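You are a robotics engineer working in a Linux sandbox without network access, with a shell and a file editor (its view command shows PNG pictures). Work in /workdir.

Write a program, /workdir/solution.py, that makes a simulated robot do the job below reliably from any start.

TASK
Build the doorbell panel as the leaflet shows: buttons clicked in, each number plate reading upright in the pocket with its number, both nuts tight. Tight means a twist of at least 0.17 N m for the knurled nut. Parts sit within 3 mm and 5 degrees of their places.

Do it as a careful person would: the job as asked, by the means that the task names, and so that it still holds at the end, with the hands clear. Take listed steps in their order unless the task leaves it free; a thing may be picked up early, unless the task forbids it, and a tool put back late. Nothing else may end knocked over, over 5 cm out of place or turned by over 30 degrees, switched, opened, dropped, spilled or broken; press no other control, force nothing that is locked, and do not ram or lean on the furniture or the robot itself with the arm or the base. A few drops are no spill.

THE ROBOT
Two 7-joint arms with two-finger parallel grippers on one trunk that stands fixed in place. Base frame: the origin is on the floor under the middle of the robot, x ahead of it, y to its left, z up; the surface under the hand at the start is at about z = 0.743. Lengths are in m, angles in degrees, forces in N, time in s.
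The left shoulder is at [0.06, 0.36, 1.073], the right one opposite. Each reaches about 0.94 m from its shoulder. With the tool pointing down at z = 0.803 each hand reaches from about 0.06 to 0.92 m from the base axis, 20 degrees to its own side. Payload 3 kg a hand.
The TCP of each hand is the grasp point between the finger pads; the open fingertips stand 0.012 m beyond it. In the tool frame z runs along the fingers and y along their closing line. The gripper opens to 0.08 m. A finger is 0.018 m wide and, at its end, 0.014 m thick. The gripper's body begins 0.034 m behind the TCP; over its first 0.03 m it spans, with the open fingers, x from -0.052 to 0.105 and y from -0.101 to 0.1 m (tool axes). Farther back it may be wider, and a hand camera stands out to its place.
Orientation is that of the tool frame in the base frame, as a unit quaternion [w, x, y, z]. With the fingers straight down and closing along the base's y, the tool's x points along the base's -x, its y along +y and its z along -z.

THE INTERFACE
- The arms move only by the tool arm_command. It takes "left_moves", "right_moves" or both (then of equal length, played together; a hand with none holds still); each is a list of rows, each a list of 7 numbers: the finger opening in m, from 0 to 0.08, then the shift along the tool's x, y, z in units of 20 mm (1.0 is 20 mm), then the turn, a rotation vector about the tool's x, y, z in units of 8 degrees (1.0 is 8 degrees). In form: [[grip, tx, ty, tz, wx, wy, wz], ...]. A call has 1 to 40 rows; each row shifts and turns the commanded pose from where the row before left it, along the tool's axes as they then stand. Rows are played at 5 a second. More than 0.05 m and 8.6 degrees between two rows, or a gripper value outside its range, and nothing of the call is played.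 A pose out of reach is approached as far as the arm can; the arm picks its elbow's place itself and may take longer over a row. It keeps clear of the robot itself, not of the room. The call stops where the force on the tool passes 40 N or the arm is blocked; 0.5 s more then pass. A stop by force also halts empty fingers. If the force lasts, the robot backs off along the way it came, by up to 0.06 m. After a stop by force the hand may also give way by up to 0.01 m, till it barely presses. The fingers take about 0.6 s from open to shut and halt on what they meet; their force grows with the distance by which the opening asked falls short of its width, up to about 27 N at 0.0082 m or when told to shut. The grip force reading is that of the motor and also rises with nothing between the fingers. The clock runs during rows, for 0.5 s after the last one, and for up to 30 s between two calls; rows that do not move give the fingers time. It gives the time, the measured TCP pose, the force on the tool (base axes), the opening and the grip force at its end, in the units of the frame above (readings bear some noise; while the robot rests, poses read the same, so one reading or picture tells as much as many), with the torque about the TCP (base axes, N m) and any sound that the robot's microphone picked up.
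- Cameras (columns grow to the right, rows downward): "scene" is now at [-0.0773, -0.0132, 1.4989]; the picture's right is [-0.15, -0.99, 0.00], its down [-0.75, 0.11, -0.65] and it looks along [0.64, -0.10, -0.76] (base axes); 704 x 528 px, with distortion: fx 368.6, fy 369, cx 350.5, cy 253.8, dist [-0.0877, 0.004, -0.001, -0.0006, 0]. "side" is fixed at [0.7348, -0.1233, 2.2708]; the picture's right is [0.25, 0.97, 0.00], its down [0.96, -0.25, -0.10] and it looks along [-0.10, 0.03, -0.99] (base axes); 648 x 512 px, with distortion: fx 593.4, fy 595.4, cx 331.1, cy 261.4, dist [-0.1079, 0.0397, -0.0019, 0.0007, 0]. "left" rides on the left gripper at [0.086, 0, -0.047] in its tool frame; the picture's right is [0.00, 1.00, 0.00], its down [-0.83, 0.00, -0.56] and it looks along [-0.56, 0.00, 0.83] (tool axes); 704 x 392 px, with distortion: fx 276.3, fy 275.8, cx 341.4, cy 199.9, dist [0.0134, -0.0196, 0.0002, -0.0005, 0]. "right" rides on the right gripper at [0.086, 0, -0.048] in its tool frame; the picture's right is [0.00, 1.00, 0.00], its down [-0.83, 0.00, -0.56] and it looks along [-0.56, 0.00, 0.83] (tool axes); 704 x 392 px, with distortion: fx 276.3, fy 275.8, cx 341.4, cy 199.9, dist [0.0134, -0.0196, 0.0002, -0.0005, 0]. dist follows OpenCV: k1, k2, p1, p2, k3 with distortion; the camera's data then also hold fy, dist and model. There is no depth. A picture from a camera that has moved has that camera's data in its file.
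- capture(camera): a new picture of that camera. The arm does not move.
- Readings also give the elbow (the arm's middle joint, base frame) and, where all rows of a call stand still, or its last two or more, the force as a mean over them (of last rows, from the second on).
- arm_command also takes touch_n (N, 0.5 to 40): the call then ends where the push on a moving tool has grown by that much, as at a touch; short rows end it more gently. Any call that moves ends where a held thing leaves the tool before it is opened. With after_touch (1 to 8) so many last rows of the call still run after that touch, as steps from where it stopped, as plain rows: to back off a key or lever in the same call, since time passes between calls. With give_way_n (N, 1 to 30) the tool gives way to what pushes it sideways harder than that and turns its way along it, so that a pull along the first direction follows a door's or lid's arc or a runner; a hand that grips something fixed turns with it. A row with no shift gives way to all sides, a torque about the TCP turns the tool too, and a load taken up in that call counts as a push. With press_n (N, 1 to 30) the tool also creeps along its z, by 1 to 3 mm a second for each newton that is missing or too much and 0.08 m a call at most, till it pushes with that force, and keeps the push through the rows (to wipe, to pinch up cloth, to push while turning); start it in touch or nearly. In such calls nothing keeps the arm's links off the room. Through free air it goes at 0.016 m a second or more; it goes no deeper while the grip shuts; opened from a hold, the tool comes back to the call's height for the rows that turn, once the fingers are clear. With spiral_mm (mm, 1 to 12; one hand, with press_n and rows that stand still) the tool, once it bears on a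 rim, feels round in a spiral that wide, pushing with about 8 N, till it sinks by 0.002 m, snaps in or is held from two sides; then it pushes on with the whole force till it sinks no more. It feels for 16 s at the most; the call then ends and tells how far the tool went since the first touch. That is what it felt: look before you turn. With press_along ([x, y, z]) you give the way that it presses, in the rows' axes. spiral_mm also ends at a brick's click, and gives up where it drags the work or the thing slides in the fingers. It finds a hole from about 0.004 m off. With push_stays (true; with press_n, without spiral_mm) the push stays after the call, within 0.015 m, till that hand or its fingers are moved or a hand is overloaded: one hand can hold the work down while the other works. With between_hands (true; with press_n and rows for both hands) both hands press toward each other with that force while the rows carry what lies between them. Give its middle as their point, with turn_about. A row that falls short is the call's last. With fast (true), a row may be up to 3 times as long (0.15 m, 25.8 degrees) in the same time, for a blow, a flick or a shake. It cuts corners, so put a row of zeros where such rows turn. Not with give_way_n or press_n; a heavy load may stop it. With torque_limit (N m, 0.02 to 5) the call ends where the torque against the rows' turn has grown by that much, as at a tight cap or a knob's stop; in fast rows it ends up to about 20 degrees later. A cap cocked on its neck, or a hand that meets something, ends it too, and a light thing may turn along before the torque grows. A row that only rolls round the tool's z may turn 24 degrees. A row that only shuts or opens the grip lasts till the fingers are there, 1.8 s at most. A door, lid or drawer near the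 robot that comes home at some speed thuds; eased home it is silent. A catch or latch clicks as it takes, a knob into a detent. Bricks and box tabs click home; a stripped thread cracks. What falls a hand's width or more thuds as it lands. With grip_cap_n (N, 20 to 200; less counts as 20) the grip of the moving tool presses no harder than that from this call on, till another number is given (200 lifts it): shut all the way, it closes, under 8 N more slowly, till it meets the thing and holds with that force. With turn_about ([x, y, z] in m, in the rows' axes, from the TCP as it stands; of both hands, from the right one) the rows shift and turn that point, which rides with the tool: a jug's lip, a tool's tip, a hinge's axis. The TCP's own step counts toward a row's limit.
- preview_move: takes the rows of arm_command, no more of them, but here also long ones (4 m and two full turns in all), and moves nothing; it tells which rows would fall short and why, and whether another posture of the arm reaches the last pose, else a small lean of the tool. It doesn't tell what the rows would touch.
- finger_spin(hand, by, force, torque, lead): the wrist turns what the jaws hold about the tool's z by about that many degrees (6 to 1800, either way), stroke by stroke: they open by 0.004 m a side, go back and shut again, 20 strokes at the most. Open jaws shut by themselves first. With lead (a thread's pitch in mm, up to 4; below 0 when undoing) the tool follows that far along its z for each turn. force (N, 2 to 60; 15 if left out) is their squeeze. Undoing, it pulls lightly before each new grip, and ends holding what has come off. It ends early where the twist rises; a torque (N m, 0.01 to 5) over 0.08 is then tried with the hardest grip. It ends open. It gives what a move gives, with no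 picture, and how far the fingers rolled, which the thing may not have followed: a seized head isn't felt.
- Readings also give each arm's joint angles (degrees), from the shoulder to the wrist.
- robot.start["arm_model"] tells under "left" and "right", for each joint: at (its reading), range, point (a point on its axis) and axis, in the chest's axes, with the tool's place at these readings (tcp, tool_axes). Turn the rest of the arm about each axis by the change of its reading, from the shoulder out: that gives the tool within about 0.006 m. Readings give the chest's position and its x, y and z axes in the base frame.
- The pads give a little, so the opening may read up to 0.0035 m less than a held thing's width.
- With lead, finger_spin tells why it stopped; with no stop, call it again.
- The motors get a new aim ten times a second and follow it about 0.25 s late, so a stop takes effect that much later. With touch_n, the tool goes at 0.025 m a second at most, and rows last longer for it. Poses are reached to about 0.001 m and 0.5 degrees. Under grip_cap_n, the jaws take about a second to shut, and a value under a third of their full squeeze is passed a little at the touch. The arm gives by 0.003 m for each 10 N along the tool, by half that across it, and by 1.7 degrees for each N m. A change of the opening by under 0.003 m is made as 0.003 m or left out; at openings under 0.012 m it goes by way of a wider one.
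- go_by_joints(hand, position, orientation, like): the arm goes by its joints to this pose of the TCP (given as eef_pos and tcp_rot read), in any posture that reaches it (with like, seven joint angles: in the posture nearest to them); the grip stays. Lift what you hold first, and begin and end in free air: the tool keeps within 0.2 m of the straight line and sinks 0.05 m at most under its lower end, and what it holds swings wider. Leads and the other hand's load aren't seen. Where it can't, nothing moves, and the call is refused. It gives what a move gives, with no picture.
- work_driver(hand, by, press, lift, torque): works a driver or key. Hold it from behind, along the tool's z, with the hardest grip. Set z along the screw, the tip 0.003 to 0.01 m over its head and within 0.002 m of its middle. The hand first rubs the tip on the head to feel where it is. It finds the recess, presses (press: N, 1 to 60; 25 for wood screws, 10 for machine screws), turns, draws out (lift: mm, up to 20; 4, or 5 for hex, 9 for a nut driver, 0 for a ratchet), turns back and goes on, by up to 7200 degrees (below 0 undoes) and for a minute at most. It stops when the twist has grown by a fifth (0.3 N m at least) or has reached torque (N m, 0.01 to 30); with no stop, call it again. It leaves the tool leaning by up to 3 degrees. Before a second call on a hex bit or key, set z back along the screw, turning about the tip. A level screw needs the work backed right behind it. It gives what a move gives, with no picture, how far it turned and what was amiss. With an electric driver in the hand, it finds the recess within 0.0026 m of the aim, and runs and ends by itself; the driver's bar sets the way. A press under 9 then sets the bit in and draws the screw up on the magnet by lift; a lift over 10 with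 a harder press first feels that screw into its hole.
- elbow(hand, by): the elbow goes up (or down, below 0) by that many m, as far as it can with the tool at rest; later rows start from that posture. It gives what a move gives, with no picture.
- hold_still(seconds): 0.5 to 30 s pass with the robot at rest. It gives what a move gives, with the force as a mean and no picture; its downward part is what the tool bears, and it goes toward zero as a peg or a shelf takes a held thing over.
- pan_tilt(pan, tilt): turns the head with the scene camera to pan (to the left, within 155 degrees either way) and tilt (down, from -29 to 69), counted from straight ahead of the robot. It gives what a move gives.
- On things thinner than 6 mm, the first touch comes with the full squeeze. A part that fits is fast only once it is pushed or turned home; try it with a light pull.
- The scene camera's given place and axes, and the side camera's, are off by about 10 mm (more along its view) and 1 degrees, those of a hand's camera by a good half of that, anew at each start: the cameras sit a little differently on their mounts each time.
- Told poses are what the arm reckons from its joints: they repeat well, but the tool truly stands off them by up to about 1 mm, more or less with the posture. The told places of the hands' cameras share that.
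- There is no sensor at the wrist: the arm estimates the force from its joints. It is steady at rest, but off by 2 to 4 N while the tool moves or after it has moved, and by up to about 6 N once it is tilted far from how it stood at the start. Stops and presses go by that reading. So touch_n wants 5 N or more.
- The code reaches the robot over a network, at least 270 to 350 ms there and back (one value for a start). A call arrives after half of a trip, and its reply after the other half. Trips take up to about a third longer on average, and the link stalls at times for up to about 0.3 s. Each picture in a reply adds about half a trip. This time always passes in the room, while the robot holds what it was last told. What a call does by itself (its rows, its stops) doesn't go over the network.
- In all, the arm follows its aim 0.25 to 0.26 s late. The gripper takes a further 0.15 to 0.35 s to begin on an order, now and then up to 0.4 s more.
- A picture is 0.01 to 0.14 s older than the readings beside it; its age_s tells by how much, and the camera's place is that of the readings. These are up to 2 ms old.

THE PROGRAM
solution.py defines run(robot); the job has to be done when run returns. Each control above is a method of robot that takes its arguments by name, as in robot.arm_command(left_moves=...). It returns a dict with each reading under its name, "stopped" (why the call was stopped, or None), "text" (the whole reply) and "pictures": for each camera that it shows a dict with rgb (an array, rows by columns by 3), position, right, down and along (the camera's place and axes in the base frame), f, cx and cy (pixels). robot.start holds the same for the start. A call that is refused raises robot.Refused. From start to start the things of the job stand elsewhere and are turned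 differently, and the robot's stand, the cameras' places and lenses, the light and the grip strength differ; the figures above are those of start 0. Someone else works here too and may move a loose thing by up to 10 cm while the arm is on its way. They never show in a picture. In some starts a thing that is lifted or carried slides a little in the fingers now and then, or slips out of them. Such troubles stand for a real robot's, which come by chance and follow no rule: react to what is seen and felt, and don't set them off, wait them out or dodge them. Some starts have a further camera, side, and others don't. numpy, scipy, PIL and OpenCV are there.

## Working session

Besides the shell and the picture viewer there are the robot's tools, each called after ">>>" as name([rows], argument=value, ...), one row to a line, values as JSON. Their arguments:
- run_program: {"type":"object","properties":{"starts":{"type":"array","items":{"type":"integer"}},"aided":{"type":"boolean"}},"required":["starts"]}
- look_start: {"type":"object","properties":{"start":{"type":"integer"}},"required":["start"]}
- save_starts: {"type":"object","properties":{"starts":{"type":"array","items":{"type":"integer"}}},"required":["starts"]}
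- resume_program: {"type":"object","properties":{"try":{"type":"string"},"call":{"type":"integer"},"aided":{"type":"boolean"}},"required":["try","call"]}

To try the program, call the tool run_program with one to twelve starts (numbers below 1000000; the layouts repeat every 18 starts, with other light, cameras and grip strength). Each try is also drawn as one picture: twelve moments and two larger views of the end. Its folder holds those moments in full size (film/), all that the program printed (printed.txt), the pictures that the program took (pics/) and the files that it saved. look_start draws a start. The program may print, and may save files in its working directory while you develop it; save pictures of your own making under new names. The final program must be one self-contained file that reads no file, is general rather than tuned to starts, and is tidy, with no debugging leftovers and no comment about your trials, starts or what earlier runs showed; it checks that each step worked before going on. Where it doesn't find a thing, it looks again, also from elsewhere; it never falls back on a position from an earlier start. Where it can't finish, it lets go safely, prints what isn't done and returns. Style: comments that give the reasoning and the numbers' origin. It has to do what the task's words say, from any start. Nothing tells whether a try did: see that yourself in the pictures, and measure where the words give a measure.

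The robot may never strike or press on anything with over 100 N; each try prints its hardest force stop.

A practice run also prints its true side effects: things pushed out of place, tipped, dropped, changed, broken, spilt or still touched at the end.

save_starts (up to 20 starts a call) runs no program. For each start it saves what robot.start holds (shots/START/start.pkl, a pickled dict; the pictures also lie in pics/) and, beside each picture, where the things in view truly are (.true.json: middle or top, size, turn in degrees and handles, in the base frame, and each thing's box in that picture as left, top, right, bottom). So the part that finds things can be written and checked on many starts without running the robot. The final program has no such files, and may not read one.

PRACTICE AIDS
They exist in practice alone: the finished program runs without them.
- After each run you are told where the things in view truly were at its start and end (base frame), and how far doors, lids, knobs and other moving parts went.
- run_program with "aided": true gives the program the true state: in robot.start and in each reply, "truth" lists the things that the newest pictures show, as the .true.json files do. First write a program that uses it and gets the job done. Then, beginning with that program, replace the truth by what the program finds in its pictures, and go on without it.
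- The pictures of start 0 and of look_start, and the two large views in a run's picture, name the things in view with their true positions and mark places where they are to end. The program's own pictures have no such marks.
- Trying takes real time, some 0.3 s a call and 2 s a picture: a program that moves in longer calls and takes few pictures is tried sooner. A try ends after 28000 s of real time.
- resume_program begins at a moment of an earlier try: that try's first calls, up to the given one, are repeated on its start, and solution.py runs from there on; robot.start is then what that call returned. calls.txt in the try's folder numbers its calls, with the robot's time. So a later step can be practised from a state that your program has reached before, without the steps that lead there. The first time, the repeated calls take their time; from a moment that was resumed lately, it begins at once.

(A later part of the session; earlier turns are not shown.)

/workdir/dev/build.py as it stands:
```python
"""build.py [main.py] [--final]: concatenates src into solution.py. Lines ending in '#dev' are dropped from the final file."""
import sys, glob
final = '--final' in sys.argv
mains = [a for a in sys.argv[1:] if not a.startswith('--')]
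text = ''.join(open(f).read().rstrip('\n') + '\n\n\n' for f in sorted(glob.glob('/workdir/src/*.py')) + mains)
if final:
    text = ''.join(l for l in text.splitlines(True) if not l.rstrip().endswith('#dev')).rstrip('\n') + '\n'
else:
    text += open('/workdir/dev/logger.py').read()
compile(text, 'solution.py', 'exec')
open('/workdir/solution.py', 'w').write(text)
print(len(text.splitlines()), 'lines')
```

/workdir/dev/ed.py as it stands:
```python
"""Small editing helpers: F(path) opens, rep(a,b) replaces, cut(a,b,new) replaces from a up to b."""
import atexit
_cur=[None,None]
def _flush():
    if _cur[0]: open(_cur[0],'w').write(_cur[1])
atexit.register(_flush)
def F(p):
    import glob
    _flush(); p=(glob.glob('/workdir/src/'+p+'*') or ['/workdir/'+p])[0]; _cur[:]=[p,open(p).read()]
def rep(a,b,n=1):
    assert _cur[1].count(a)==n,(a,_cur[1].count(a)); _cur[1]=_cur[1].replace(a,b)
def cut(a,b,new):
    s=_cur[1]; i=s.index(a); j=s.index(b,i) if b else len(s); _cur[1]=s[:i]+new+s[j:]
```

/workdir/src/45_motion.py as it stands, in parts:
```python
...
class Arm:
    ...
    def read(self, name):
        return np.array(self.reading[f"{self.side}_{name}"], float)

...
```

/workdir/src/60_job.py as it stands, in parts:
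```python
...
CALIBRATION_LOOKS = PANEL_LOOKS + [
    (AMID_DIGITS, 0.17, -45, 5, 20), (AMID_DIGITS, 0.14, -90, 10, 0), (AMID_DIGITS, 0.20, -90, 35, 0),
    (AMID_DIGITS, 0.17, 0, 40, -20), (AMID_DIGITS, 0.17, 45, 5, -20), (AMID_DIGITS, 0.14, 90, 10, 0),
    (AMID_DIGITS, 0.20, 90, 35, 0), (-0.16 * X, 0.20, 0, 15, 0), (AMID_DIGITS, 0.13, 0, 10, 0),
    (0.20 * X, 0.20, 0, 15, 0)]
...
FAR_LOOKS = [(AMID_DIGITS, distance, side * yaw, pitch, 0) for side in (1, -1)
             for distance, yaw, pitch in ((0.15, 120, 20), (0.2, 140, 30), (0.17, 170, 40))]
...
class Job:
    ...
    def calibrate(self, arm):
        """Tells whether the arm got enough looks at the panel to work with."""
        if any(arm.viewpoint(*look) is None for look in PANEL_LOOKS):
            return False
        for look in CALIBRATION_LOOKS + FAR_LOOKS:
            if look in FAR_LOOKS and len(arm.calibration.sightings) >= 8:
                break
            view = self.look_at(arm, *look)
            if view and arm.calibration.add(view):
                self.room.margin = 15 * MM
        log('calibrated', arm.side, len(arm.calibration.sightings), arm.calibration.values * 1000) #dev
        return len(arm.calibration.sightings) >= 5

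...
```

```bash
cd /workdir && cat src/50_plan.py src/36_bench.py
```

```text
# ======================================================================================
# Choosing grasps, and places to set a part down
# ======================================================================================

APPROACH = 28 * MM  # a grasp begins this far back along the fingers
RELEASE = 5 * MM  # the jaws open this much between the fitted parts; 3 mm is the least that they do
STAGE = np.array([0.03, -0.15])  # the free strip of mat before the panel, which both arms reach


class Move:
    """One carry: the arm, the tool's pose and opening for the grasp, and whether it ends in the seat."""

    def __init__(self, arm, grasp, opening, direct, cost=0.0):
        self.arm, self.grasp, self.opening, self.direct, self.cost = arm, grasp, opening, direct, cost


def squared(shape, held):
    """The part's pose in the tool frame once the pads have centred and squared it."""
    handle = held @ pose(shape.handle)
    if shape.round:
        line = unit(Y - held[1, 2] * held[:3, 2])
    else:
        axis = np.argmax(np.abs(held[1, :2]))
        line = held[:3, axis] * np.sign(held[1, axis])
    twist = unit(np.cross(line, Y)) * np.radians(angle_between(line, Y))
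    return nudged(handle, np.r_[-handle[1, 3] * Y, twist]) @ pose(-shape.handle)


def hand_clearance(inventory, tools, openings, part):
    """How far the fingers keep from the ground, and the whole hand from all else but the part."""
    body = inventory.clearance(placed(tools, HAND_SPHERES[:, :3]), part) - HAND_SPHERES[:, 3]
    shut = finger_points(0.0)
    fingers = placed(tools, shut + np.sign(shut[:, 1:2]) * Y * np.reshape(openings, (-1, 1, 1)) / 2)
    return (inventory.room.clearance(fingers).min(1),
            np.minimum(inventory.from_parts(fingers, part).min(1), body.min(1) - MM))


def grasps(inventory, part, final, leans, slide=0.0, skews=(0,)):
    """Tool poses, openings and costs of the grasps that touch nothing else.

    A final grasp is one with which the part goes into its place; the others may reach deeper.
    A lean about the closing line serves for righting a part, and lengthens the arm's reach.
    A slide takes the fingers off the part's middle, and a skew turns them away from its sides.
    """
    shape, frame = part.shape, part.frame
    if shape.round and part.tilt > 1:  # so that its level diameter is among the choices
        level = unit(np.cross(Z, frame[:3, 2]) + 1e-9 * frame[:3, 0])
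        frame = pose(part.place, np.c_[level, np.cross(frame[:3, 2], level), frame[:3, 2]])
    sides = np.array(shape.sides[:1] if final else shape.sides, float)
    # Where a side slopes, the hand follows it wholly, by half or not at all.
    side, around, lean, aside, skew, levelled, depth, spare = grid(
        np.arange(len(sides)), np.arange(0, 360, 15 if shape.round else 180),
        leans, np.unique([-slide, slide]), skews, [0] if part.level else [0, 0.5, 1],
        shape.depth + np.array([0, -3] if final else [3, 0, -3]) * MM, np.array([14, 7]) * MM)
    closing = rotated(frame, turn(Z, sides[side, 0] + around)[:, :3, 0])
    slope = np.degrees(np.arcsin(np.clip(closing[:, 2], -1, 1)))
    tools = (aim(placed(frame, [shape.handle])[0], np.degrees(np.arctan2(closing[:, 1], closing[:, 0])) + skew)
             @ shift(aside) @ turn(X, slope * (1 - levelled)) @ turn(Y, lean)
             @ shift(np.clip(lean / 7, -4, 4) * MM, 0, depth - TIP))  # the pads' lowest corner goes under the middle
    extents = 2 * np.abs(rotated(frame, shape.hull) @ tools[:, :3, 1].T).max(0)
    widths = np.where(skew == 0, sides[side, 1] * MM, extents)
    costs = (np.abs(slope * levelled) / 8 + np.abs(slope) / 30 + (depth.max() - depth) / (2.5 * MM)
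             + (spare < spare.max()) * 0.6 + np.abs(lean) / 100 + 3 * np.abs(np.sin(np.radians(2 * skew))))

    keep = ((np.abs(slope) < 35) & (np.abs(slope * levelled) < 20) & ((levelled == 0) | (np.abs(slope) > 8))
            & (widths + spare < OPEN))
    tools, widths, openings, costs = tools[keep], widths[keep], (widths + spare)[keep], costs[keep]
    ground, others = np.min([hand_clearance(inventory, tools @ shift(z=-back), gaps, part) for back, gaps in
                             ((0, widths), (0, openings), (APPROACH / 2, openings))], 0)
    clear = (ground > 0.8 * MM) & (others > 1.5 * MM)
    return tools[clear], openings[clear], (costs + np.maximum(6 * MM - others, 0) / (3 * MM))[clear]


def reachable(arm, part, tools, openings, costs, extra_cost=None):
    """Yields those of the grasps that the arm can make, the best first: tool pose, opening, cost."""
    costs = costs + RANDOM.random(len(costs)) * max(part.troubles - 1, 0)  # so as not to fail the same way again
    for failed in part.failed_grasps if len(tools) else []:
        costs[apart(failed, tools)[1] < 7] = np.inf
    costs = costs + np.abs(wrapped(heading(tools) - arm.easy_heading(part.place))) / 180
    if extra_cost and len(tools):
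        costs = costs + extra_cost(tools)
    order = np.argsort(costs)[:np.isfinite(costs).sum()]
    for first in range(0, len(order), 100):
        chunk = order[first:first + 100]
        leeway = np.minimum(arm.leeway(tools[chunk]), arm.leeway(tools[chunk] @ shift(z=-APPROACH)))
        cramped = costs[chunk] + np.maximum(12 * MM - leeway, 0) / (12 * MM)
        for index in np.argsort(cramped):
            if leeway[index] > 3 * MM:
                yield tools[chunk[index]], openings[chunk[index]], cramped[index]


def seat_pose(arm, inventory, part, held, seat, shut=False):
    """The tool's pose with the part in its seat, or None. The fingers are around the part, or shut on top of it."""
    tools = seat @ turn(Z, np.arange(0, 360, 15) if part.shape.round else [0]) @ inverse(held)
    ground, others = hand_clearance(inventory, tools, 0 if shut else part.shape.sides[0][1] * MM + RELEASE - MM, part)
    costs = np.maximum(5 * MM - others, 0) / MM + np.abs(wrapped(heading(tools) - arm.easy_heading(seat[:3, 3]))) / 90
    clear = (ground > 0.3 * MM) & (others > 0)
    return arm.first_fit(tools[clear], costs[clear], 3 * MM)


def direct_move(arm, inventory, part, seat, leans):
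    """A move that takes the part straight to its seat, or None."""
    if part.tilt < 3:
        for grasp, opening, _ in itertools.islice(reachable(arm, part, *grasps(inventory, part, True, leans)), 16):
            if seat_pose(arm, inventory, part, inverse(grasp) @ part.frame, seat) is not None:
                return Move(arm, grasp, opening, True)
    return None


# The camera side of the hand clears the mat down to about -28 degrees, the other up to 43.
GRASP_LEANS = [-28, -25, -21, -15, -8, 0, 10, 20, 28, 34, 39, 43]
RELEASE_PITCHES = np.array([-27, -24, -21, -18, -12, -6, 0, 10, 20, 28, 34, 39])


def landing(shape, frames):
    """The tilt at which parts that are let go in these poses come to rest, and their fall to it."""
    falls = angle_between(rotated(frames, shape.rests[:, 2, :3]), Z)
    rest_tilts = angle_between(shape.rests[:, 2, :3], Z)
    if shape.round:
        falls = np.abs(angle_between(frames[..., :3, 2], Z)[..., None] - rest_tilts)
    else:  # a plate lies on either of two opposite sides alike
        falls = np.minimum(falls, angle_between(rotated(frames @ turn(Z, 180), shape.rests[:, 2, :3]), Z))
    rest = np.where(falls[..., 0] < shape.self_righting, 0, np.argmin(falls + 360 * (rest_tilts < 1), -1))
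    return rest_tilts[rest], np.take_along_axis(falls, rest[..., None], -1)[..., 0]


def landing_cost(shape, frames):
    tilt, fall = landing(shape, frames)
    return tilt / 12 + (fall / 16) ** 2 + 20 * (fall > 38)


def free_spots(inventory, part):
    """Places on the mat with room for the part and for the fingers around it."""
    spots = plane(MAT[0] + 0.045, MAT[1] - 0.045, 0.025, MAT_Z + 0.05).reshape(-1, 3)
    room = np.minimum(box_distance(spots, (*-PANEL_HALF, -1), (*PANEL_HALF, 1)),
                      inventory.from_parts(spots - 0.045 * Z, part, 0.2))
    needed = min(part.shape.radius + 0.035, 0.15)
    return spots[room >= min(needed, np.sort(room)[-6])]


def set_down_pose(arm, inventory, part, held):
    """The tool's pose for setting the held part on the mat, as nearly upright as may be, and its cost."""
    shape = part.shape
    outcomes = landing_cost(shape, aim((0, 0, 0), 0, RELEASE_PITCHES) @ held)
    spots = free_spots(inventory, part)
    spot, yaw, pitch = grid(np.arange(len(spots)), np.arange(-180, 180, 20),
                            np.flatnonzero(outcomes < outcomes.min() + 9))
    tools = aim(spots[spot], yaw, RELEASE_PITCHES[pitch])
    askew = 0 if shape.round else angle_between((tools @ held)[:, :3, 0], X) / (40 if shape is FACE_PLATE else 300)
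    awkward = length(spots[:, :2] - STAGE) / 0.12 + (2 * arm.strain(spots) + arm.other.strain(spots)) / 0.05
    costs = (outcomes[pitch] + awkward[spot] + askew
             + np.abs(wrapped(yaw - arm.easy_heading(spots[spot]))) / 300)
    order = np.argsort(costs)
    for first in range(0, min(len(order), 6000), 300):
        chunk = order[first:first + 300]
        frames = lowered(shape, tools[chunk] @ held)
        goals = frames @ inverse(held)
        ground, others = hand_clearance(inventory, goals, OPEN, part)
        good = (ground > 0.3 * MM) & (others > 3 * MM) & inside(placed(frames, shape.hull), MAT, 0.03).all(1)
        good &= (ground_height(placed(frames, shape.skin)) < 0).all(1)
        if good.any():
            good[good] = np.minimum(arm.leeway(goals[good]), arm.leeway(shift(z=0.05) @ goals[good]) / 4) > 3 * MM
        # One that will still lie tipped has to point where a leaning hand can get at its top.
        tipped_over = good & (landing(shape, frames)[0] > 0)
        if tipped_over.any():
            tops = frames[tipped_over, :3, 2]
            again = aim(frames[tipped_over, :3, 3] + 12 * MM * Z, np.degrees(np.arctan2(-tops[:, 0], tops[:, 1])), 39)
            good[tipped_over] = (arm.leeway(again) > 3 * MM) & (hand_clearance(inventory, again, OPEN, part)[1] > 3 * MM)
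        if good.any():
            return goals[good][0], costs[chunk][good][0]
    return None, np.inf


def staging_move(arm, inventory, part):
    """The best move that sets the part on the mat for another grasp, or None."""
    def best_landing(tools):
        frames = aim((0, 0, 0), 0, RELEASE_PITCHES[1:]) @ (inverse(tools) @ part.frame)[:, None]
        return landing_cost(part.shape, frames).min(1)

    # At the end of the arm's reach, or close to something else, an ever poorer grasp has to do.
    slides = [slide for slide in np.array([0, 3.5, 7.5, 14]) * MM if slide < 0.55 * part.shape.radius]
    squarely, anyhow = (GRASP_LEANS, [0]), ([-15, 0, 20], [-40, -20, 20, 40, 90])
    moves = []
    for (leans, skews), slide in itertools.product((squarely, anyhow), slides):
        options = reachable(arm, part, *grasps(inventory, part, False, leans, slide, skews), best_landing)
        for grasp, opening, cost in itertools.islice(options, 4):
            goal, more = set_down_pose(arm, inventory, part, squared(part.shape, inverse(grasp) @ part.frame))
            if goal is not None:
                cost += more - best_landing(grasp[None])[0] + slide / MM
                moves.append(Move(arm, grasp, opening, False, cost))
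        if moves:
            return min(moves, key=lambda move: move.cost)
    return None
class Part:
    def __init__(self, shape, frame):
        self.shape, self.frame = shape, frame
        self.held = None  # its pose in the frame of the tool that grasped it
        self.troubles = self.carries = 0
        self.failed_grasps = []  # where it lies now

    @property
    def place(self):
        return self.frame[:3, 3]

    @property
    def tilt(self):
        return angle_between(self.frame[:3, 2], Z)

    @property
    def level(self):
        """Whether it lies as it can on level ground."""
        return landing(self.shape, self.frame)[1] < 1

    def distance(self, points):
        return self.shape.distance(placed(inverse(self.frame), points))


# The kit, the most distinct kinds first: what is found is blanked out for the kinds after it.
KIT = {FACE_PLATE: 1, **{plate: 1 for plate in PLATES}, SPEAKER: 1, BUTTON: 8, NUT: 2}
POSSIBLE_FIT, GOOD_FIT, SURE_FIT = 0.3, 0.45, 0.7


class Inventory:
    """Where the parts are: loose on the bench, or fitted to the panel."""

    def __init__(self, room):
        self.room, self.loose, self.fitted = room, [], []
        self.refuted = []  # finds that a closer look didn't bear out
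        self.panel = np.eye(4)  # it lies loose on the mat, and a push from the side shifts it

    def move_panel(self, frame):
        for part in self.fitted:
            part.frame = frame @ inverse(self.panel) @ part.frame
        self.panel = frame

    def missing(self, shape):
        return KIT[shape] - sum(part.shape is shape for part in self.loose + self.fitted)

    def from_parts(self, points, skip=None, horizon=0.06):
        """Distance of each point from all parts but one, up to the horizon."""
        nearest = np.full(points.shape[:-1], horizon)
        for part in self.loose + self.fitted:
            near = length(points - part.place) < part.shape.radius + horizon
            if part is not skip and near.any():
                nearest[near] = np.minimum(nearest[near], part.distance(points[near]))
        return nearest

    def clearance(self, points, skip=None):
        return np.minimum(self.room.clearance(points), self.from_parts(points, skip))

    def surface(self, points, skip=None):
        """The height of what a thing would lie on at each point: the ground or an upright part."""
        heights = ground_height(points)
        for part in self.loose + self.fitted:
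            near = length(points[..., :2] - part.place[:2]) < part.shape.radius
            if part is not skip and part.tilt < 3 and near.any():
                tops = part.place[2] + part.shape.relief(placed(inverse(part.frame), points[near]))
                heights[near] = np.maximum(heights[near], tops)
        return heights

    def search(self, views, corners):
        """Looks between the corners for all parts that aren't accounted for."""
        raster = plane(np.maximum(corners[0], BENCH[0] + 8 * MM), np.minimum(corners[1], BENCH[1]), 3 * MM)
        raster[..., 2] = self.surface(raster) + 8 * MM
        for view, part in itertools.product(views, self.loose + self.fitted):
            view.blank(part)
        for shape in filter(self.missing, KIT if views else []):
            places = [place for place in likely_places(shape, views, raster)
                      if self.clearance(place[None])[0] > 0 and best_views(views, place)]
            fits = []
            for place in places[:self.missing(shape) + 3]:
                frame = locate(shape, place, best_views(views, place), self.surface)
                doubt = sum(part.shape is shape and part.distance(frame[None, :3, 3])[0] < 10 * MM for part in self.refuted)
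                fits.append((quality(shape, frame, best_views(views, place)) - 0.2 * doubt, Part(shape, frame)))
                if sum(goodness > SURE_FIT for goodness, _ in fits) == KIT[shape]:
                    break
            for goodness, part in sorted(fits, key=lambda fit: -fit[0]):
                part.quality = goodness #dev
                log('  find', shape.name, (part.place * 1000).round(), 'tilt %.0f q %.2f' % (part.tilt, goodness), 'need', self.missing(shape), 'free', self.clearance(part.place[None])[0] > 3 * MM) #dev
                free = self.room.clearance(part.place) > 0 and self.from_parts(part.place[None]) > 3 * MM
                if goodness > POSSIBLE_FIT and self.missing(shape) and free:
                    self.loose.append(part)
                    for view in views:
                        view.blank(part)

    def update_around(self, target, views):
        """Forgets the neighbours of a part that are gone, and looks for newcomers."""
        for part in list(self.loose):
            if part is not target and length(part.place - target.place) < 0.1 + part.shape.radius:
                matching, shown = colour_match(part.shape, part.frame[None], views[-2:])
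                if (shown > 0.5 and matching < -0.15 * shown) or target.distance(part.place[None]) < 0:
                    log('gone', part.shape.name, part.place, matching, shown) #dev
                    self.loose.remove(part)
        if any(map(self.missing, KIT)):
            self.search(views, [target.place[:2] - 0.1, target.place[:2] + 0.1])
```

```bash
cd /workdir && cat > tmp/e.py <<'EOF'
exec(open('/workdir/dev/ed.py').read())
F('60')
rep("""        for look in CALIBRATION_LOOKS + FAR_LOOKS:
            if look in FAR_LOOKS and len(arm.calibration.sightings) >= 8:
""","""        for number, look in enumerate(CALIBRATION_LOOKS + FAR_LOOKS):
            if number >= len(CALIBRATION_LOOKS) and len(arm.calibration.sightings) >= 8:
""")
EOF
python3 tmp/e.py && python3 dev/build.py && time OMP_NUM_THREADS=1 python3 dev/t_monte.py 1 1; cat tmp/chaos.json; cat dev/t_monte.py | head -60
```

```text
2293 lines
1 [-0.05 -0.46] yaw 7 cpu 27  arms 2, setup events 0
{"face":1.0,"nut":0.7}
"""Dry runs of set-up and planner on random stands and layouts: t_monte.py first count [-v]."""
exec(open('/workdir/dev/lib.py').read())
import traceback
V='-v' in sys.argv
LAY,PANELS=pickle.load(open('/workdir/tmp/layouts.pkl','rb'))
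EVENTS=[]
def log(*a):
    if V: print(*a)
    if str(a[0]).startswith(('NOWAY','TROUBLE')): EVENTS.append(' '.join(map(str,a)))
Arm.look=lambda a: 'view'
def _add(c,view): c.panel=TRUE[0]; c.sightings.append(1); return True
Calibration.add=_add; Inventory.search=lambda *a: None; TRUE=[None,None]
def find_leaflet(v): return TRUE[1]
class Noisy(DryRobot):
    worst=(1,'')
    def arm_command(s,**k):
        n='left' if 'left_moves' in k else 'right'; K=s.kin[n]; st=s.state=dict(s.state)
        T=pose(st[n+'_eef_pos'],Rotation.from_quat(np.roll(st[n+'_tcp_rot'],-1)).as_matrix()); path=[]
        for r in np.array(k[n+'_moves']):
            assert length(r[1:4])<=2.5 and length(r[4:])*8<=8.6,r
            T=T@pose(r[1:4]*.02,Rotation.from_rotvec(np.radians(r[4:]*8)).as_matrix()); s.t+=.2; path.append(T)
        s.t+=.8; T=path[-1]=nudged(T,G.normal(size=6)*[.0003,.0003,.0003,.002,.002,.002])
        q0=np.array(st[n+'_joint angles']); q=K.follow(q0,np.array(path))[0]
        c,r=K.spheres(q); c=placed(inverse(TRUE[0]),c); d=s.room.clearance(c)-r
        if d.min()<s.worst[0] and d.min()<d[0].min(): i,j=np.unravel_index(d.argmin(),d.shape); s.worst=(d.min(),'%s sphere %d at %s t%.0f'%(n,j,c[i,j].round(2),s.t))
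        null=np.linalg.svd(K.forward(q[-1])[1])[2][-1]; q=K.follow(q[-1]+null*G.normal()*.05*np.abs(q[-1]-q0)[:6].max(),T[None])[0][-1]
        st[n+'_eef_pos']=T[:3,3]; st[n+'_tcp_rot']=np.roll(Rotation.from_matrix(T[:3,:3]).as_quat(),1); st[n+'_joint angles']=q
        st[n+'_finger_gap']=max(k[n+'_moves'][0][0],.02)
        return st
class Dry(Job):
    def find_panel(s): return nudged(TRUE[0],G.normal(size=6)*[.012,.012,.007,0,0,.03])
    def inspect(s,arm,part):
        yaw=arm.easy_heading(part.place)+(0,25,-25)[s.troubles%3]; n=0
        for t,p,r in ((0,15,-20),(0,15,20),(-70,-5,0),(70,-5,0)):
            if n<2: n+=bool(s.look_at(arm,part.place,.22 if part.shape is FACE_PLATE else .15,yaw+t,p,r))
        if n<2: raise Trouble('no view')
    def pick(s,part,move):
        arm=move.arm; arm.grip=move.opening; part.failed_grasps.append(move.grasp); arm.travel(move.grasp@shift(z=-APPROACH),move.grasp); part.failed_grasps.pop(); arm.glide(move.grasp)
        part.held=squared(part.shape,inverse(arm.tool)@part.frame); s.inventory.loose.remove(part); arm.part=part; arm.rise(.02)
    def set_down(s,arm):
        part=arm.part; Job.set_down(s,arm); tilt,fall=landing(part.shape,part.frame)
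        axis=unit(np.cross(Z,part.frame[:3,2])); part.frame=lowered(part.shape,nudged(part.frame,np.r_[0,0,0,axis*np.radians(tilt-part.tilt)]))
    def measure_slip(s,arm): pass
    def hunt(s,shape,near,rounds): pass
    def press_home(s,arm,*a): arm.rise(.01); return True
    def tighten(s,arm,part,seat):
        f=arm.easy_heading(seat[:3,3])+45; arm.go(aim(seat[:3,3]+.035*Z,f),aim(seat[:3,3]+TIP*Z,f)); return True
def layout(room):
    parts=[Part(FACE_PLATE,lowered(FACE_PLATE,shift(-.307,-.105)))]
    for sh in [SPEAKER,*PLATES,NUT,NUT]+[BUTTON]*8:
        while True:
            x,y=(G.uniform(-.52,-.19),G.uniform(-.06,.16)) if sh is BUTTON else (G.uniform(.19,.48),G.uniform(-.19,.13))
            if G.random()<.1: x,y=np.array([x,y])+G.normal(size=2)*.05
            f=lowered(sh,shift(x,y)@turn(Z,G.uniform(0,360))@sh.rests[G.integers(len(sh.rests)) if G.random()<.15 and sh is not SPEAKER else 0])
            h=placed(f,sh.hull)
            if np.ptp(ground_height(h))==0 and ground_height(h)[0]<-.02 and inside(h,BENCH,-.01).all() and room.clearance(h+.012*Z).min()>.008 and all(p.distance(h).min()>.012 for p in parts): break
        parts.append(Part(sh,f))
    return parts
first,count=[int(a) for a in sys.argv[1:3]]
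for seed in range(first,first+count):
real	0m27.717s
user	0m27.386s
sys	0m0.287s
```

>>> run_program(starts=[85,21,26,35,41,46], aided=true)

```text
start 85: the program ran to its end; ended at 2279 s after 967 calls; force stops 0; side effects: none; picture: runs/028_start85/film.png
truly, at the start (base frame, m): round speaker middle [0.265, -0.582, 0.759], turned 74.0 degrees; number plate middle [0.248, -0.892, 0.754], turned 162.0 degrees; number plate middle [0.316, -0.687, 0.759], turned 144.0 degrees; number plate middle [0.422, -0.827, 0.759], turned 84.0 degrees; number plate middle [0.19, -0.657, 0.759], turned 64.0 degrees; number plate middle [0.355, -0.756, 0.759], turned 104.0 degrees; number plate middle [0.174, -0.809, 0.756], turned 7.0 degrees; number plate middle [0.254, -0.738, 0.759], turned 108.0 degrees; number plate middle [0.301, -0.927, 0.756], turned -97.0 degrees; face plate middle [0.645, -0.254, 0.763], turned -133.0 degrees; bell button middle [0.787, -0.273, 0.76], turned -64.0 degrees; bell button middle [0.837, -0.217, 0.75], turned -43.0 degrees; bell button middle [0.783, -0.429, 0.76], turned 154.0 degrees; bell button middle [0.734, -0.377, 0.76], turned 20.0 degrees; bell button middle [0.837, -0.382, 0.76], turned -171.0 degrees; bell button middle [0.787, -0.322, 0.76], turned 131.0 degrees
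truly, at the end (base frame, m): round speaker middle [0.598, -0.51, 0.783], turned 157.0 degrees; number plate middle [0.557, -0.581, 0.783], turned -133.0 degrees; number plate middle [0.53, -0.557, 0.783], turned -133.0 degrees; number plate middle [0.504, -0.533, 0.783], turned -133.0 degrees; number plate middle [0.478, -0.508, 0.783], turned -132.0 degrees; number plate middle [0.494, -0.65, 0.783], turned -133.0 degrees; number plate middle [0.467, -0.625, 0.783], turned -133.0 degrees; number plate middle [0.441, -0.601, 0.783], turned -133.0 degrees; number plate middle [0.415, -0.576, 0.783], turned -133.0 degrees; face plate middle [0.512, -0.55, 0.793], turned -133.0 degrees; bell button middle [0.493, -0.597, 0.784], turned -103.0 degrees; bell button middle [0.44, -0.548, 0.784], turned -124.0 degrees; bell button middle [0.503, -0.48, 0.784], turned 179.0 degrees; bell button middle [0.53, -0.504, 0.784], turned 2.0 degrees; bell button middle [0.467, -0.572, 0.784], turned -157.0 degrees; bell button middle [0.519, -0.621, 0.784], turned 101.0 degrees
gave up the nut is nowhere to be seen
real 3239 cpu 271 sim 2278 calls 967

start 21: the program ran to its end; ended at 3092 s after 1276 calls; force stops 0; side effects: none; picture: runs/028_start21/film.png
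truly, at the start (base frame, m): round speaker middle [0.556, -0.555, 0.743], turned 11.0 degrees; number plate middle [0.736, -0.55, 0.746], turned 179.0 degrees; number plate middle [0.757, -0.326, 0.752], turned -67.0 degrees; number plate middle [0.518, -0.344, 0.752], turned 70.0 degrees; number plate middle [0.677, -0.446, 0.752], turned -132.0 degrees; number plate middle [0.615, -0.463, 0.752], turned 49.0 degrees; number plate middle [0.669, -0.524, 0.751], turned -56.0 degrees; number plate middle [0.589, -0.339, 0.752], turned -18.0 degrees; number plate middle [0.672, -0.385, 0.752], turned -152.0 degrees; face plate middle [0.627, 0.209, 0.756], turned -97.0 degrees; bell button middle [0.803, 0.229, 0.754], turned 165.0 degrees; bell button middle [0.739, 0.211, 0.754], turned -133.0 degrees; bell button middle [0.783, 0.415, 0.745], turned -114.0 degrees; bell button middle [0.806, 0.191, 0.754], turned 42.0 degrees; bell button middle [0.841, 0.193, 0.754], turned -88.0 degrees; bell button middle [0.766, 0.355, 0.743], turned 174.0 degrees
truly, at the end (base frame, m): round speaker middle [0.742, -0.025, 0.776], turned 63.0 degrees; number plate middle [0.751, -0.106, 0.776], turned -97.0 degrees; number plate middle [0.716, -0.103, 0.776], turned -96.0 degrees; number plate middle [0.679, -0.098, 0.776], turned -96.0 degrees; number plate middle [0.643, -0.094, 0.776], turned -96.0 degrees; number plate middle [0.741, -0.199, 0.776], turned -96.0 degrees; number plate middle [0.705, -0.195, 0.776], turned -97.0 degrees; number plate middle [0.669, -0.191, 0.776], turned -97.0 degrees; number plate middle [0.634, -0.187, 0.776], turned -97.0 degrees; face plate middle [0.697, -0.109, 0.786], turned -96.0 degrees; bell button middle [0.745, -0.161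, 0.778], turned 128.0 degrees; bell button middle [0.72, -0.065, 0.778], turned -81.0 degrees; bell button middle [0.638, -0.149, 0.778], turned 116.0 degrees; bell button middle [0.684, -0.061, 0.778], turned 40.0 degrees; bell button middle [0.648, -0.057, 0.778], turned -44.0 degrees; bell button middle [0.674, -0.153, 0.778], turned 132.0 degrees
gave up the nut is nowhere to be seen
real 4239 cpu 375 sim 3092 calls 1276

start 26: the program ran to its end; ended at 2247 s after 943 calls; force stops 0; side effects: none; picture: runs/028_start26/film.png
truly, at the start (base frame, m): round speaker middle [0.554, -0.151, 0.751], turned -3.0 degrees; number plate middle [0.492, -0.339, 0.751], turned -118.0 degrees; number plate middle [0.562, -0.222, 0.751], turned 146.0 degrees; number plate middle [0.75, -0.247, 0.751], turned 7.0 degrees; number plate middle [0.712, -0.352, 0.748], turned -128.0 degrees; number plate middle [0.762, -0.184, 0.751], turned 71.0 degrees; number plate middle [0.682, -0.169, 0.751], turned -74.0 degrees; number plate middle [0.629, -0.409, 0.742], turned 131.0 degrees; number plate middle [0.776, -0.331, 0.751], turned 72.0 degrees; face plate middle [0.545, 0.375, 0.755], turned -89.0 degrees; bell button middle [0.789, 0.412, 0.742], turned -88.0 degrees; bell button middle [0.695, 0.392, 0.753], turned 92.0 degrees; bell button middle [0.707, 0.326, 0.753], turned -16.0 degrees; bell button middle [0.673, 0.574, 0.744], turned 23.0 degrees; bell button middle [0.727, 0.474, 0.753], turned -24.0 degrees; bell button middle [0.693, 0.467, 0.753], turned -66.0 degrees
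truly, at the end (base frame, m): round speaker middle [0.688, 0.157, 0.775], turned 32.0 degrees; number plate middle [0.707, 0.078, 0.775], turned -89.0 degrees; number plate middle [0.672, 0.078, 0.775], turned -88.0 degrees; number plate middle [0.635, 0.077, 0.775], turned -89.0 degrees; number plate middle [0.599, 0.076, 0.775], turned -89.0 degrees; number plate middle [0.708, -0.015, 0.775], turned -89.0 degrees; number plate middle [0.672, -0.016, 0.775], turned -89.0 degrees; number plate middle [0.636, -0.016, 0.775], turned -89.0 degrees; number plate middle [0.6, -0.017, 0.775], turned -89.0 degrees; face plate middle [0.653, 0.069, 0.785], turned -89.0 degrees; bell button middle [0.672, 0.022, 0.777], turned -167.0 degrees; bell button middle [0.635, 0.115, 0.777], turned 62.0 degrees; bell button middle [0.707, 0.116, 0.777], turned -61.0 degrees; bell button middle [0.6, 0.021, 0.777], turned -78.0 degrees; bell button middle [0.636, 0.022, 0.777], turned -58.0 degrees; bell button middle [0.708, 0.023, 0.777], turned -111.0 degrees
gave up the nut is nowhere to be seen
real 3213 cpu 249 sim 2247 calls 943

start 35: the program ran to its end; ended at 1662 s after 726 calls; force stops 0; side effects: none; picture: runs/028_start35/film.png
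truly, at the start (base frame, m): round speaker middle [0.575, -0.484, 0.743], turned -30.0 degrees; number plate middle [0.462, -0.386, 0.752], turned 97.0 degrees; number plate middle [0.703, -0.421, 0.751], turned -66.0 degrees; number plate middle [0.717, -0.337, 0.752], turned 132.0 degrees; number plate middle [0.54, -0.214, 0.752], turned 123.0 degrees; number plate middle [0.641, -0.335, 0.752], turned 18.0 degrees; number plate middle [0.723, -0.22, 0.752], turned -145.0 degrees; number plate middle [0.478, -0.285, 0.752], turned 102.0 degrees; number plate middle [0.629, -0.208, 0.752], turned 61.0 degrees; face plate middle [0.483, 0.29, 0.756], turned -87.0 degrees; bell button middle [0.635, 0.382, 0.754], turned 34.0 degrees; bell button middle [0.686, 0.428, 0.754], turned 2.0 degrees; bell button middle [0.704, 0.308, 0.754], turned 97.0 degrees; bell button middle [0.674, 0.479, 0.745], turned 57.0 degrees; bell button middle [0.654, 0.439, 0.754], turned -157.0 degrees; bell button middle [0.593, 0.386, 0.754], turned -33.0 degrees
truly, at the end (base frame, m): round speaker middle [0.636, 0.078, 0.776], turned 16.0 degrees; number plate middle [0.657, -0.001, 0.776], turned -87.0 degrees; number plate middle [0.622, -0.002, 0.776], turned -87.0 degrees; number plate middle [0.585, -0.004, 0.776], turned -87.0 degrees; number plate middle [0.549, -0.007, 0.776], turned -87.0 degrees; number plate middle [0.662, -0.094, 0.776], turned -87.0 degrees; number plate middle [0.626, -0.095, 0.776], turned -87.0 degrees; number plate middle [0.59, -0.097, 0.776], turned -87.0 degrees; number plate middle [0.554, -0.1, 0.776], turned -87.0 degrees; face plate middle [0.604, -0.012, 0.786], turned -87.0 degrees; bell button middle [0.66, -0.056, 0.778], turned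 -12.0 degrees; bell button middle [0.588, -0.06, 0.778], turned -43.0 degrees; bell button middle [0.583, 0.033, 0.778], turned 73.0 degrees; bell button middle [0.552, -0.061, 0.778], turned 8.0 degrees; bell button middle [0.624, -0.058, 0.778], turned 156.0 degrees; bell button middle [0.547, 0.031, 0.778], turned -61.0 degrees
gave up the nut is nowhere to be seen
real 2435 cpu 129 sim 1662 calls 726

start 41: the program ran to its end; ended at 1559 s after 663 calls; force stops 0; side effects: none; picture: runs/028_start41/film.png
truly, at the start (base frame, m): round speaker middle [0.612, -0.441, 0.755], turned 153.0 degrees; number plate middle [0.652, -0.302, 0.764], turned 172.0 degrees; number plate middle [0.542, -0.321, 0.764], turned 163.0 degrees; number plate middle [0.811, -0.23, 0.764], turned -156.0 degrees; number plate middle [0.762, -0.359, 0.764], turned -132.0 degrees; number plate middle [0.518, -0.173, 0.764], turned -79.0 degrees; number plate middle [0.796, -0.143, 0.764], turned -135.0 degrees; number plate middle [0.549, -0.257, 0.764], turned -89.0 degrees; number plate middle [0.677, -0.21, 0.764], turned 64.0 degrees; face plate middle [0.526, 0.336, 0.768], turned -84.0 degrees; bell button middle [0.704, 0.414, 0.765], turned 99.0 degrees; bell button middle [0.703, 0.373, 0.765], turned 89.0 degrees; bell button middle [0.71, 0.31, 0.765], turned 29.0 degrees; bell button middle [0.757, 0.309, 0.765], turned -108.0 degrees; bell button middle [0.631, 0.463, 0.765], turned 95.0 degrees; bell button middle [0.741, 0.424, 0.765], turned 36.0 degrees
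truly, at the end (base frame, m): round speaker middle [0.69, 0.133, 0.788], turned -162.0 degrees; number plate middle [0.717, 0.056, 0.788], turned -83.0 degrees; number plate middle [0.681, 0.052, 0.788], turned -84.0 degrees; number plate middle [0.645, 0.048, 0.788], turned -84.0 degrees; number plate middle [0.609, 0.044, 0.788], turned -84.0 degrees; number plate middle [0.727, -0.036, 0.788], turned -84.0 degrees; number plate middle [0.691, -0.04, 0.788], turned -84.0 degrees; number plate middle [0.656, -0.045, 0.788], turned -83.0 degrees; number plate middle [0.619, -0.048, 0.788], turned -84.0 degrees; face plate middle [0.664, 0.042, 0.798], turned -84.0 degrees; bell button middle [0.723, 0.001, 0.79], turned 75.0 degrees; bell button middle [0.605, 0.082, 0.79], turned 31.0 degrees; bell button middle [0.713, 0.094, 0.79], turned -5.0 degrees; bell button middle [0.641, 0.086, 0.79], turned -121.0 degrees; bell button middle [0.687, -0.003, 0.79], turned 58.0 degrees; bell button middle [0.652, -0.007, 0.79], turned -5.0 degrees
gave up the nut is nowhere to be seen
real 2273 cpu 98 sim 1558 calls 663

start 46: the program ran to its end; ended at 2504 s after 1044 calls; force stops 1, the hardest at 40 N; side effects: none; picture: runs/028_start46/film.png
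truly, at the start (base frame, m): round speaker middle [0.586, -0.277, 0.76], turned -157.0 degrees; number plate middle [0.784, -0.362, 0.76], turned 14.0 degrees; number plate middle [0.66, -0.217, 0.76], turned -80.0 degrees; number plate middle [0.732, -0.356, 0.76], turned 103.0 degrees; number plate middle [0.526, -0.33, 0.76], turned 9.0 degrees; number plate middle [0.534, -0.21, 0.76], turned -95.0 degrees; number plate middle [0.728, -0.219, 0.76], turned 22.0 degrees; number plate middle [0.613, -0.368, 0.76], turned 126.0 degrees; number plate middle [0.753, -0.444, 0.751], turned -53.0 degrees; face plate middle [0.528, 0.308, 0.764], turned -83.0 degrees; bell button middle [0.638, 0.452, 0.762], turned 179.0 degrees; bell button middle [0.639, 0.334, 0.762], turned 4.0 degrees; bell button middle [0.698, 0.492, 0.753], turned 150.0 degrees; bell button middle [0.783, 0.29, 0.751], turned -86.0 degrees; bell button middle [0.704, 0.357, 0.762], turned -104.0 degrees; bell button middle [0.729, 0.457, 0.762], turned -67.0 degrees
truly, at the end (base frame, m): round speaker middle [0.694, 0.107, 0.784], turned -127.0 degrees; number plate middle [0.722, 0.029, 0.784], turned -83.0 degrees; number plate middle [0.686, 0.026, 0.784], turned -83.0 degrees; number plate middle [0.65, 0.021, 0.784], turned -83.0 degrees; number plate middle [0.614, 0.017, 0.784], turned -83.0 degrees; number plate middle [0.733, -0.063, 0.784], turned -83.0 degrees; number plate middle [0.697, -0.067, 0.784], turned -83.0 degrees; number plate middle [0.661, -0.071, 0.784], turned -83.0 degrees; number plate middle [0.624, -0.076, 0.784], turned -83.0 degrees; face plate middle [0.669, 0.015, 0.794], turned -83.0 degrees; bell button middle [0.692, -0.029, 0.786], turned 132.0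 degrees; bell button middle [0.681, 0.063, 0.786], turned 63.0 degrees; bell button middle [0.62, -0.038, 0.786], turned 23.0 degrees; bell button middle [0.609, 0.054, 0.786], turned -113.0 degrees; bell button middle [0.728, -0.025, 0.786], turned -126.0 degrees; bell button middle [0.656, -0.034, 0.786], turned -112.0 degrees
gave up the nut isn't where it was
real 3423 cpu 240 sim 2504 calls 1044
```

```bash
cd /workdir; python3 dev/report.py 028 2>&1 | cut -c1-1500
```

```text
028_start21 snaps 8  |7 !button slipped out of fingers@293 |16 slip0.0 |17 CHAOS face plate [-0.2667 -0@610 !face plate was let go@611 slip0.0 |18 CHAOS nut [0.0607 0.0038 0. @669 !nut was let go@670 !nut isn't where it was@687 !nut has been moved@749 spin1160 spin1009 TW+2 |19 !nut isn't where it was@837 !nut isn't where it was@869 !nut isn't where it was@935 !nut isn't where it was@1039 !nut isn't where it was@1126 CHAOS gave up the nut is now@1271
028_start26 snaps 8  |17 CHAOS face plate [-0.1295 -0@553 !face plate was let go@554 !fingers met something on their way to face plate@590 slip0.0 |18 spin1170 spin1033 TW+7 |19 CHAOS nut [-0.0193  0.0116  @680 !nut was let go@681 !nut isn't where it was@752 !nut isn't where it was@825 CHAOS gave up the nut is now@938
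028_start35 snaps 8  |12 slip-0.5 |17 !face plate slipped out of fingers@455 !face plate slipped out of fingers@471 slip0.0 |18 CHAOS nut [ 0.1024 -0.0407  @507 !nut was let go@508 spin1070 spin1070 TW+16 |19 !nut isn't where it was@586 CHAOS gave up the nut is now@720
028_start41 snaps 8  |17 CHAOS face plate [-0.1175 -0@427 !face plate was let go@428 slip-0.5 |18 spin1060 spin1050 TW+76 |19 CHAOS nut [ 0.0685 -0.0147  @520 !nut was let go@521 CHAOS gave up the nut is now@658
028_start46 snaps 8  |14 !plate 6 slipped out of fingers@449 |15 !plate 7 slipped out of fingers@483 |17 CHAOS face plate [-0.063  -0@538 !face plate was let go@539 slip0.0 F40@574 |18 CHAOS nut [ 0.0405 -0.0455  @590 !nut was let go@591 !nut isn't where it was@610 spin1060 spin1060 TW+61 |19 !nut isn't where it was@710 !nut isn't where it was@728 !nut isn't where it was@770 !nut isn't where it was@847 !nut isn't where it was@887 !nut isn't where it was@928 !nut isn't where it was@952 !nut isn't where it was@993 !nut isn't where it was@1038 CHAOS gave up the nut isn't @1038
028_start85 snaps 8  |-1 NOWAY here 0.016 there 0.044@57 |8 !button slipped out of fingers@289 |9 slip-0.5 |17 CHAOS face plate [-0.2395 -0@587 !face plate was let go@588 slip-0.5 |18 CHAOS nut [-0.1064  0.0495  @641 !nut was let go@642 spin1090 spin1090 TW+5 |19 !nut isn't where it was@692 !nut isn't where it was@712 !nut isn't where it was@774 !nut isn't where it was@852 CHAOS gave up the nut is now@962
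```

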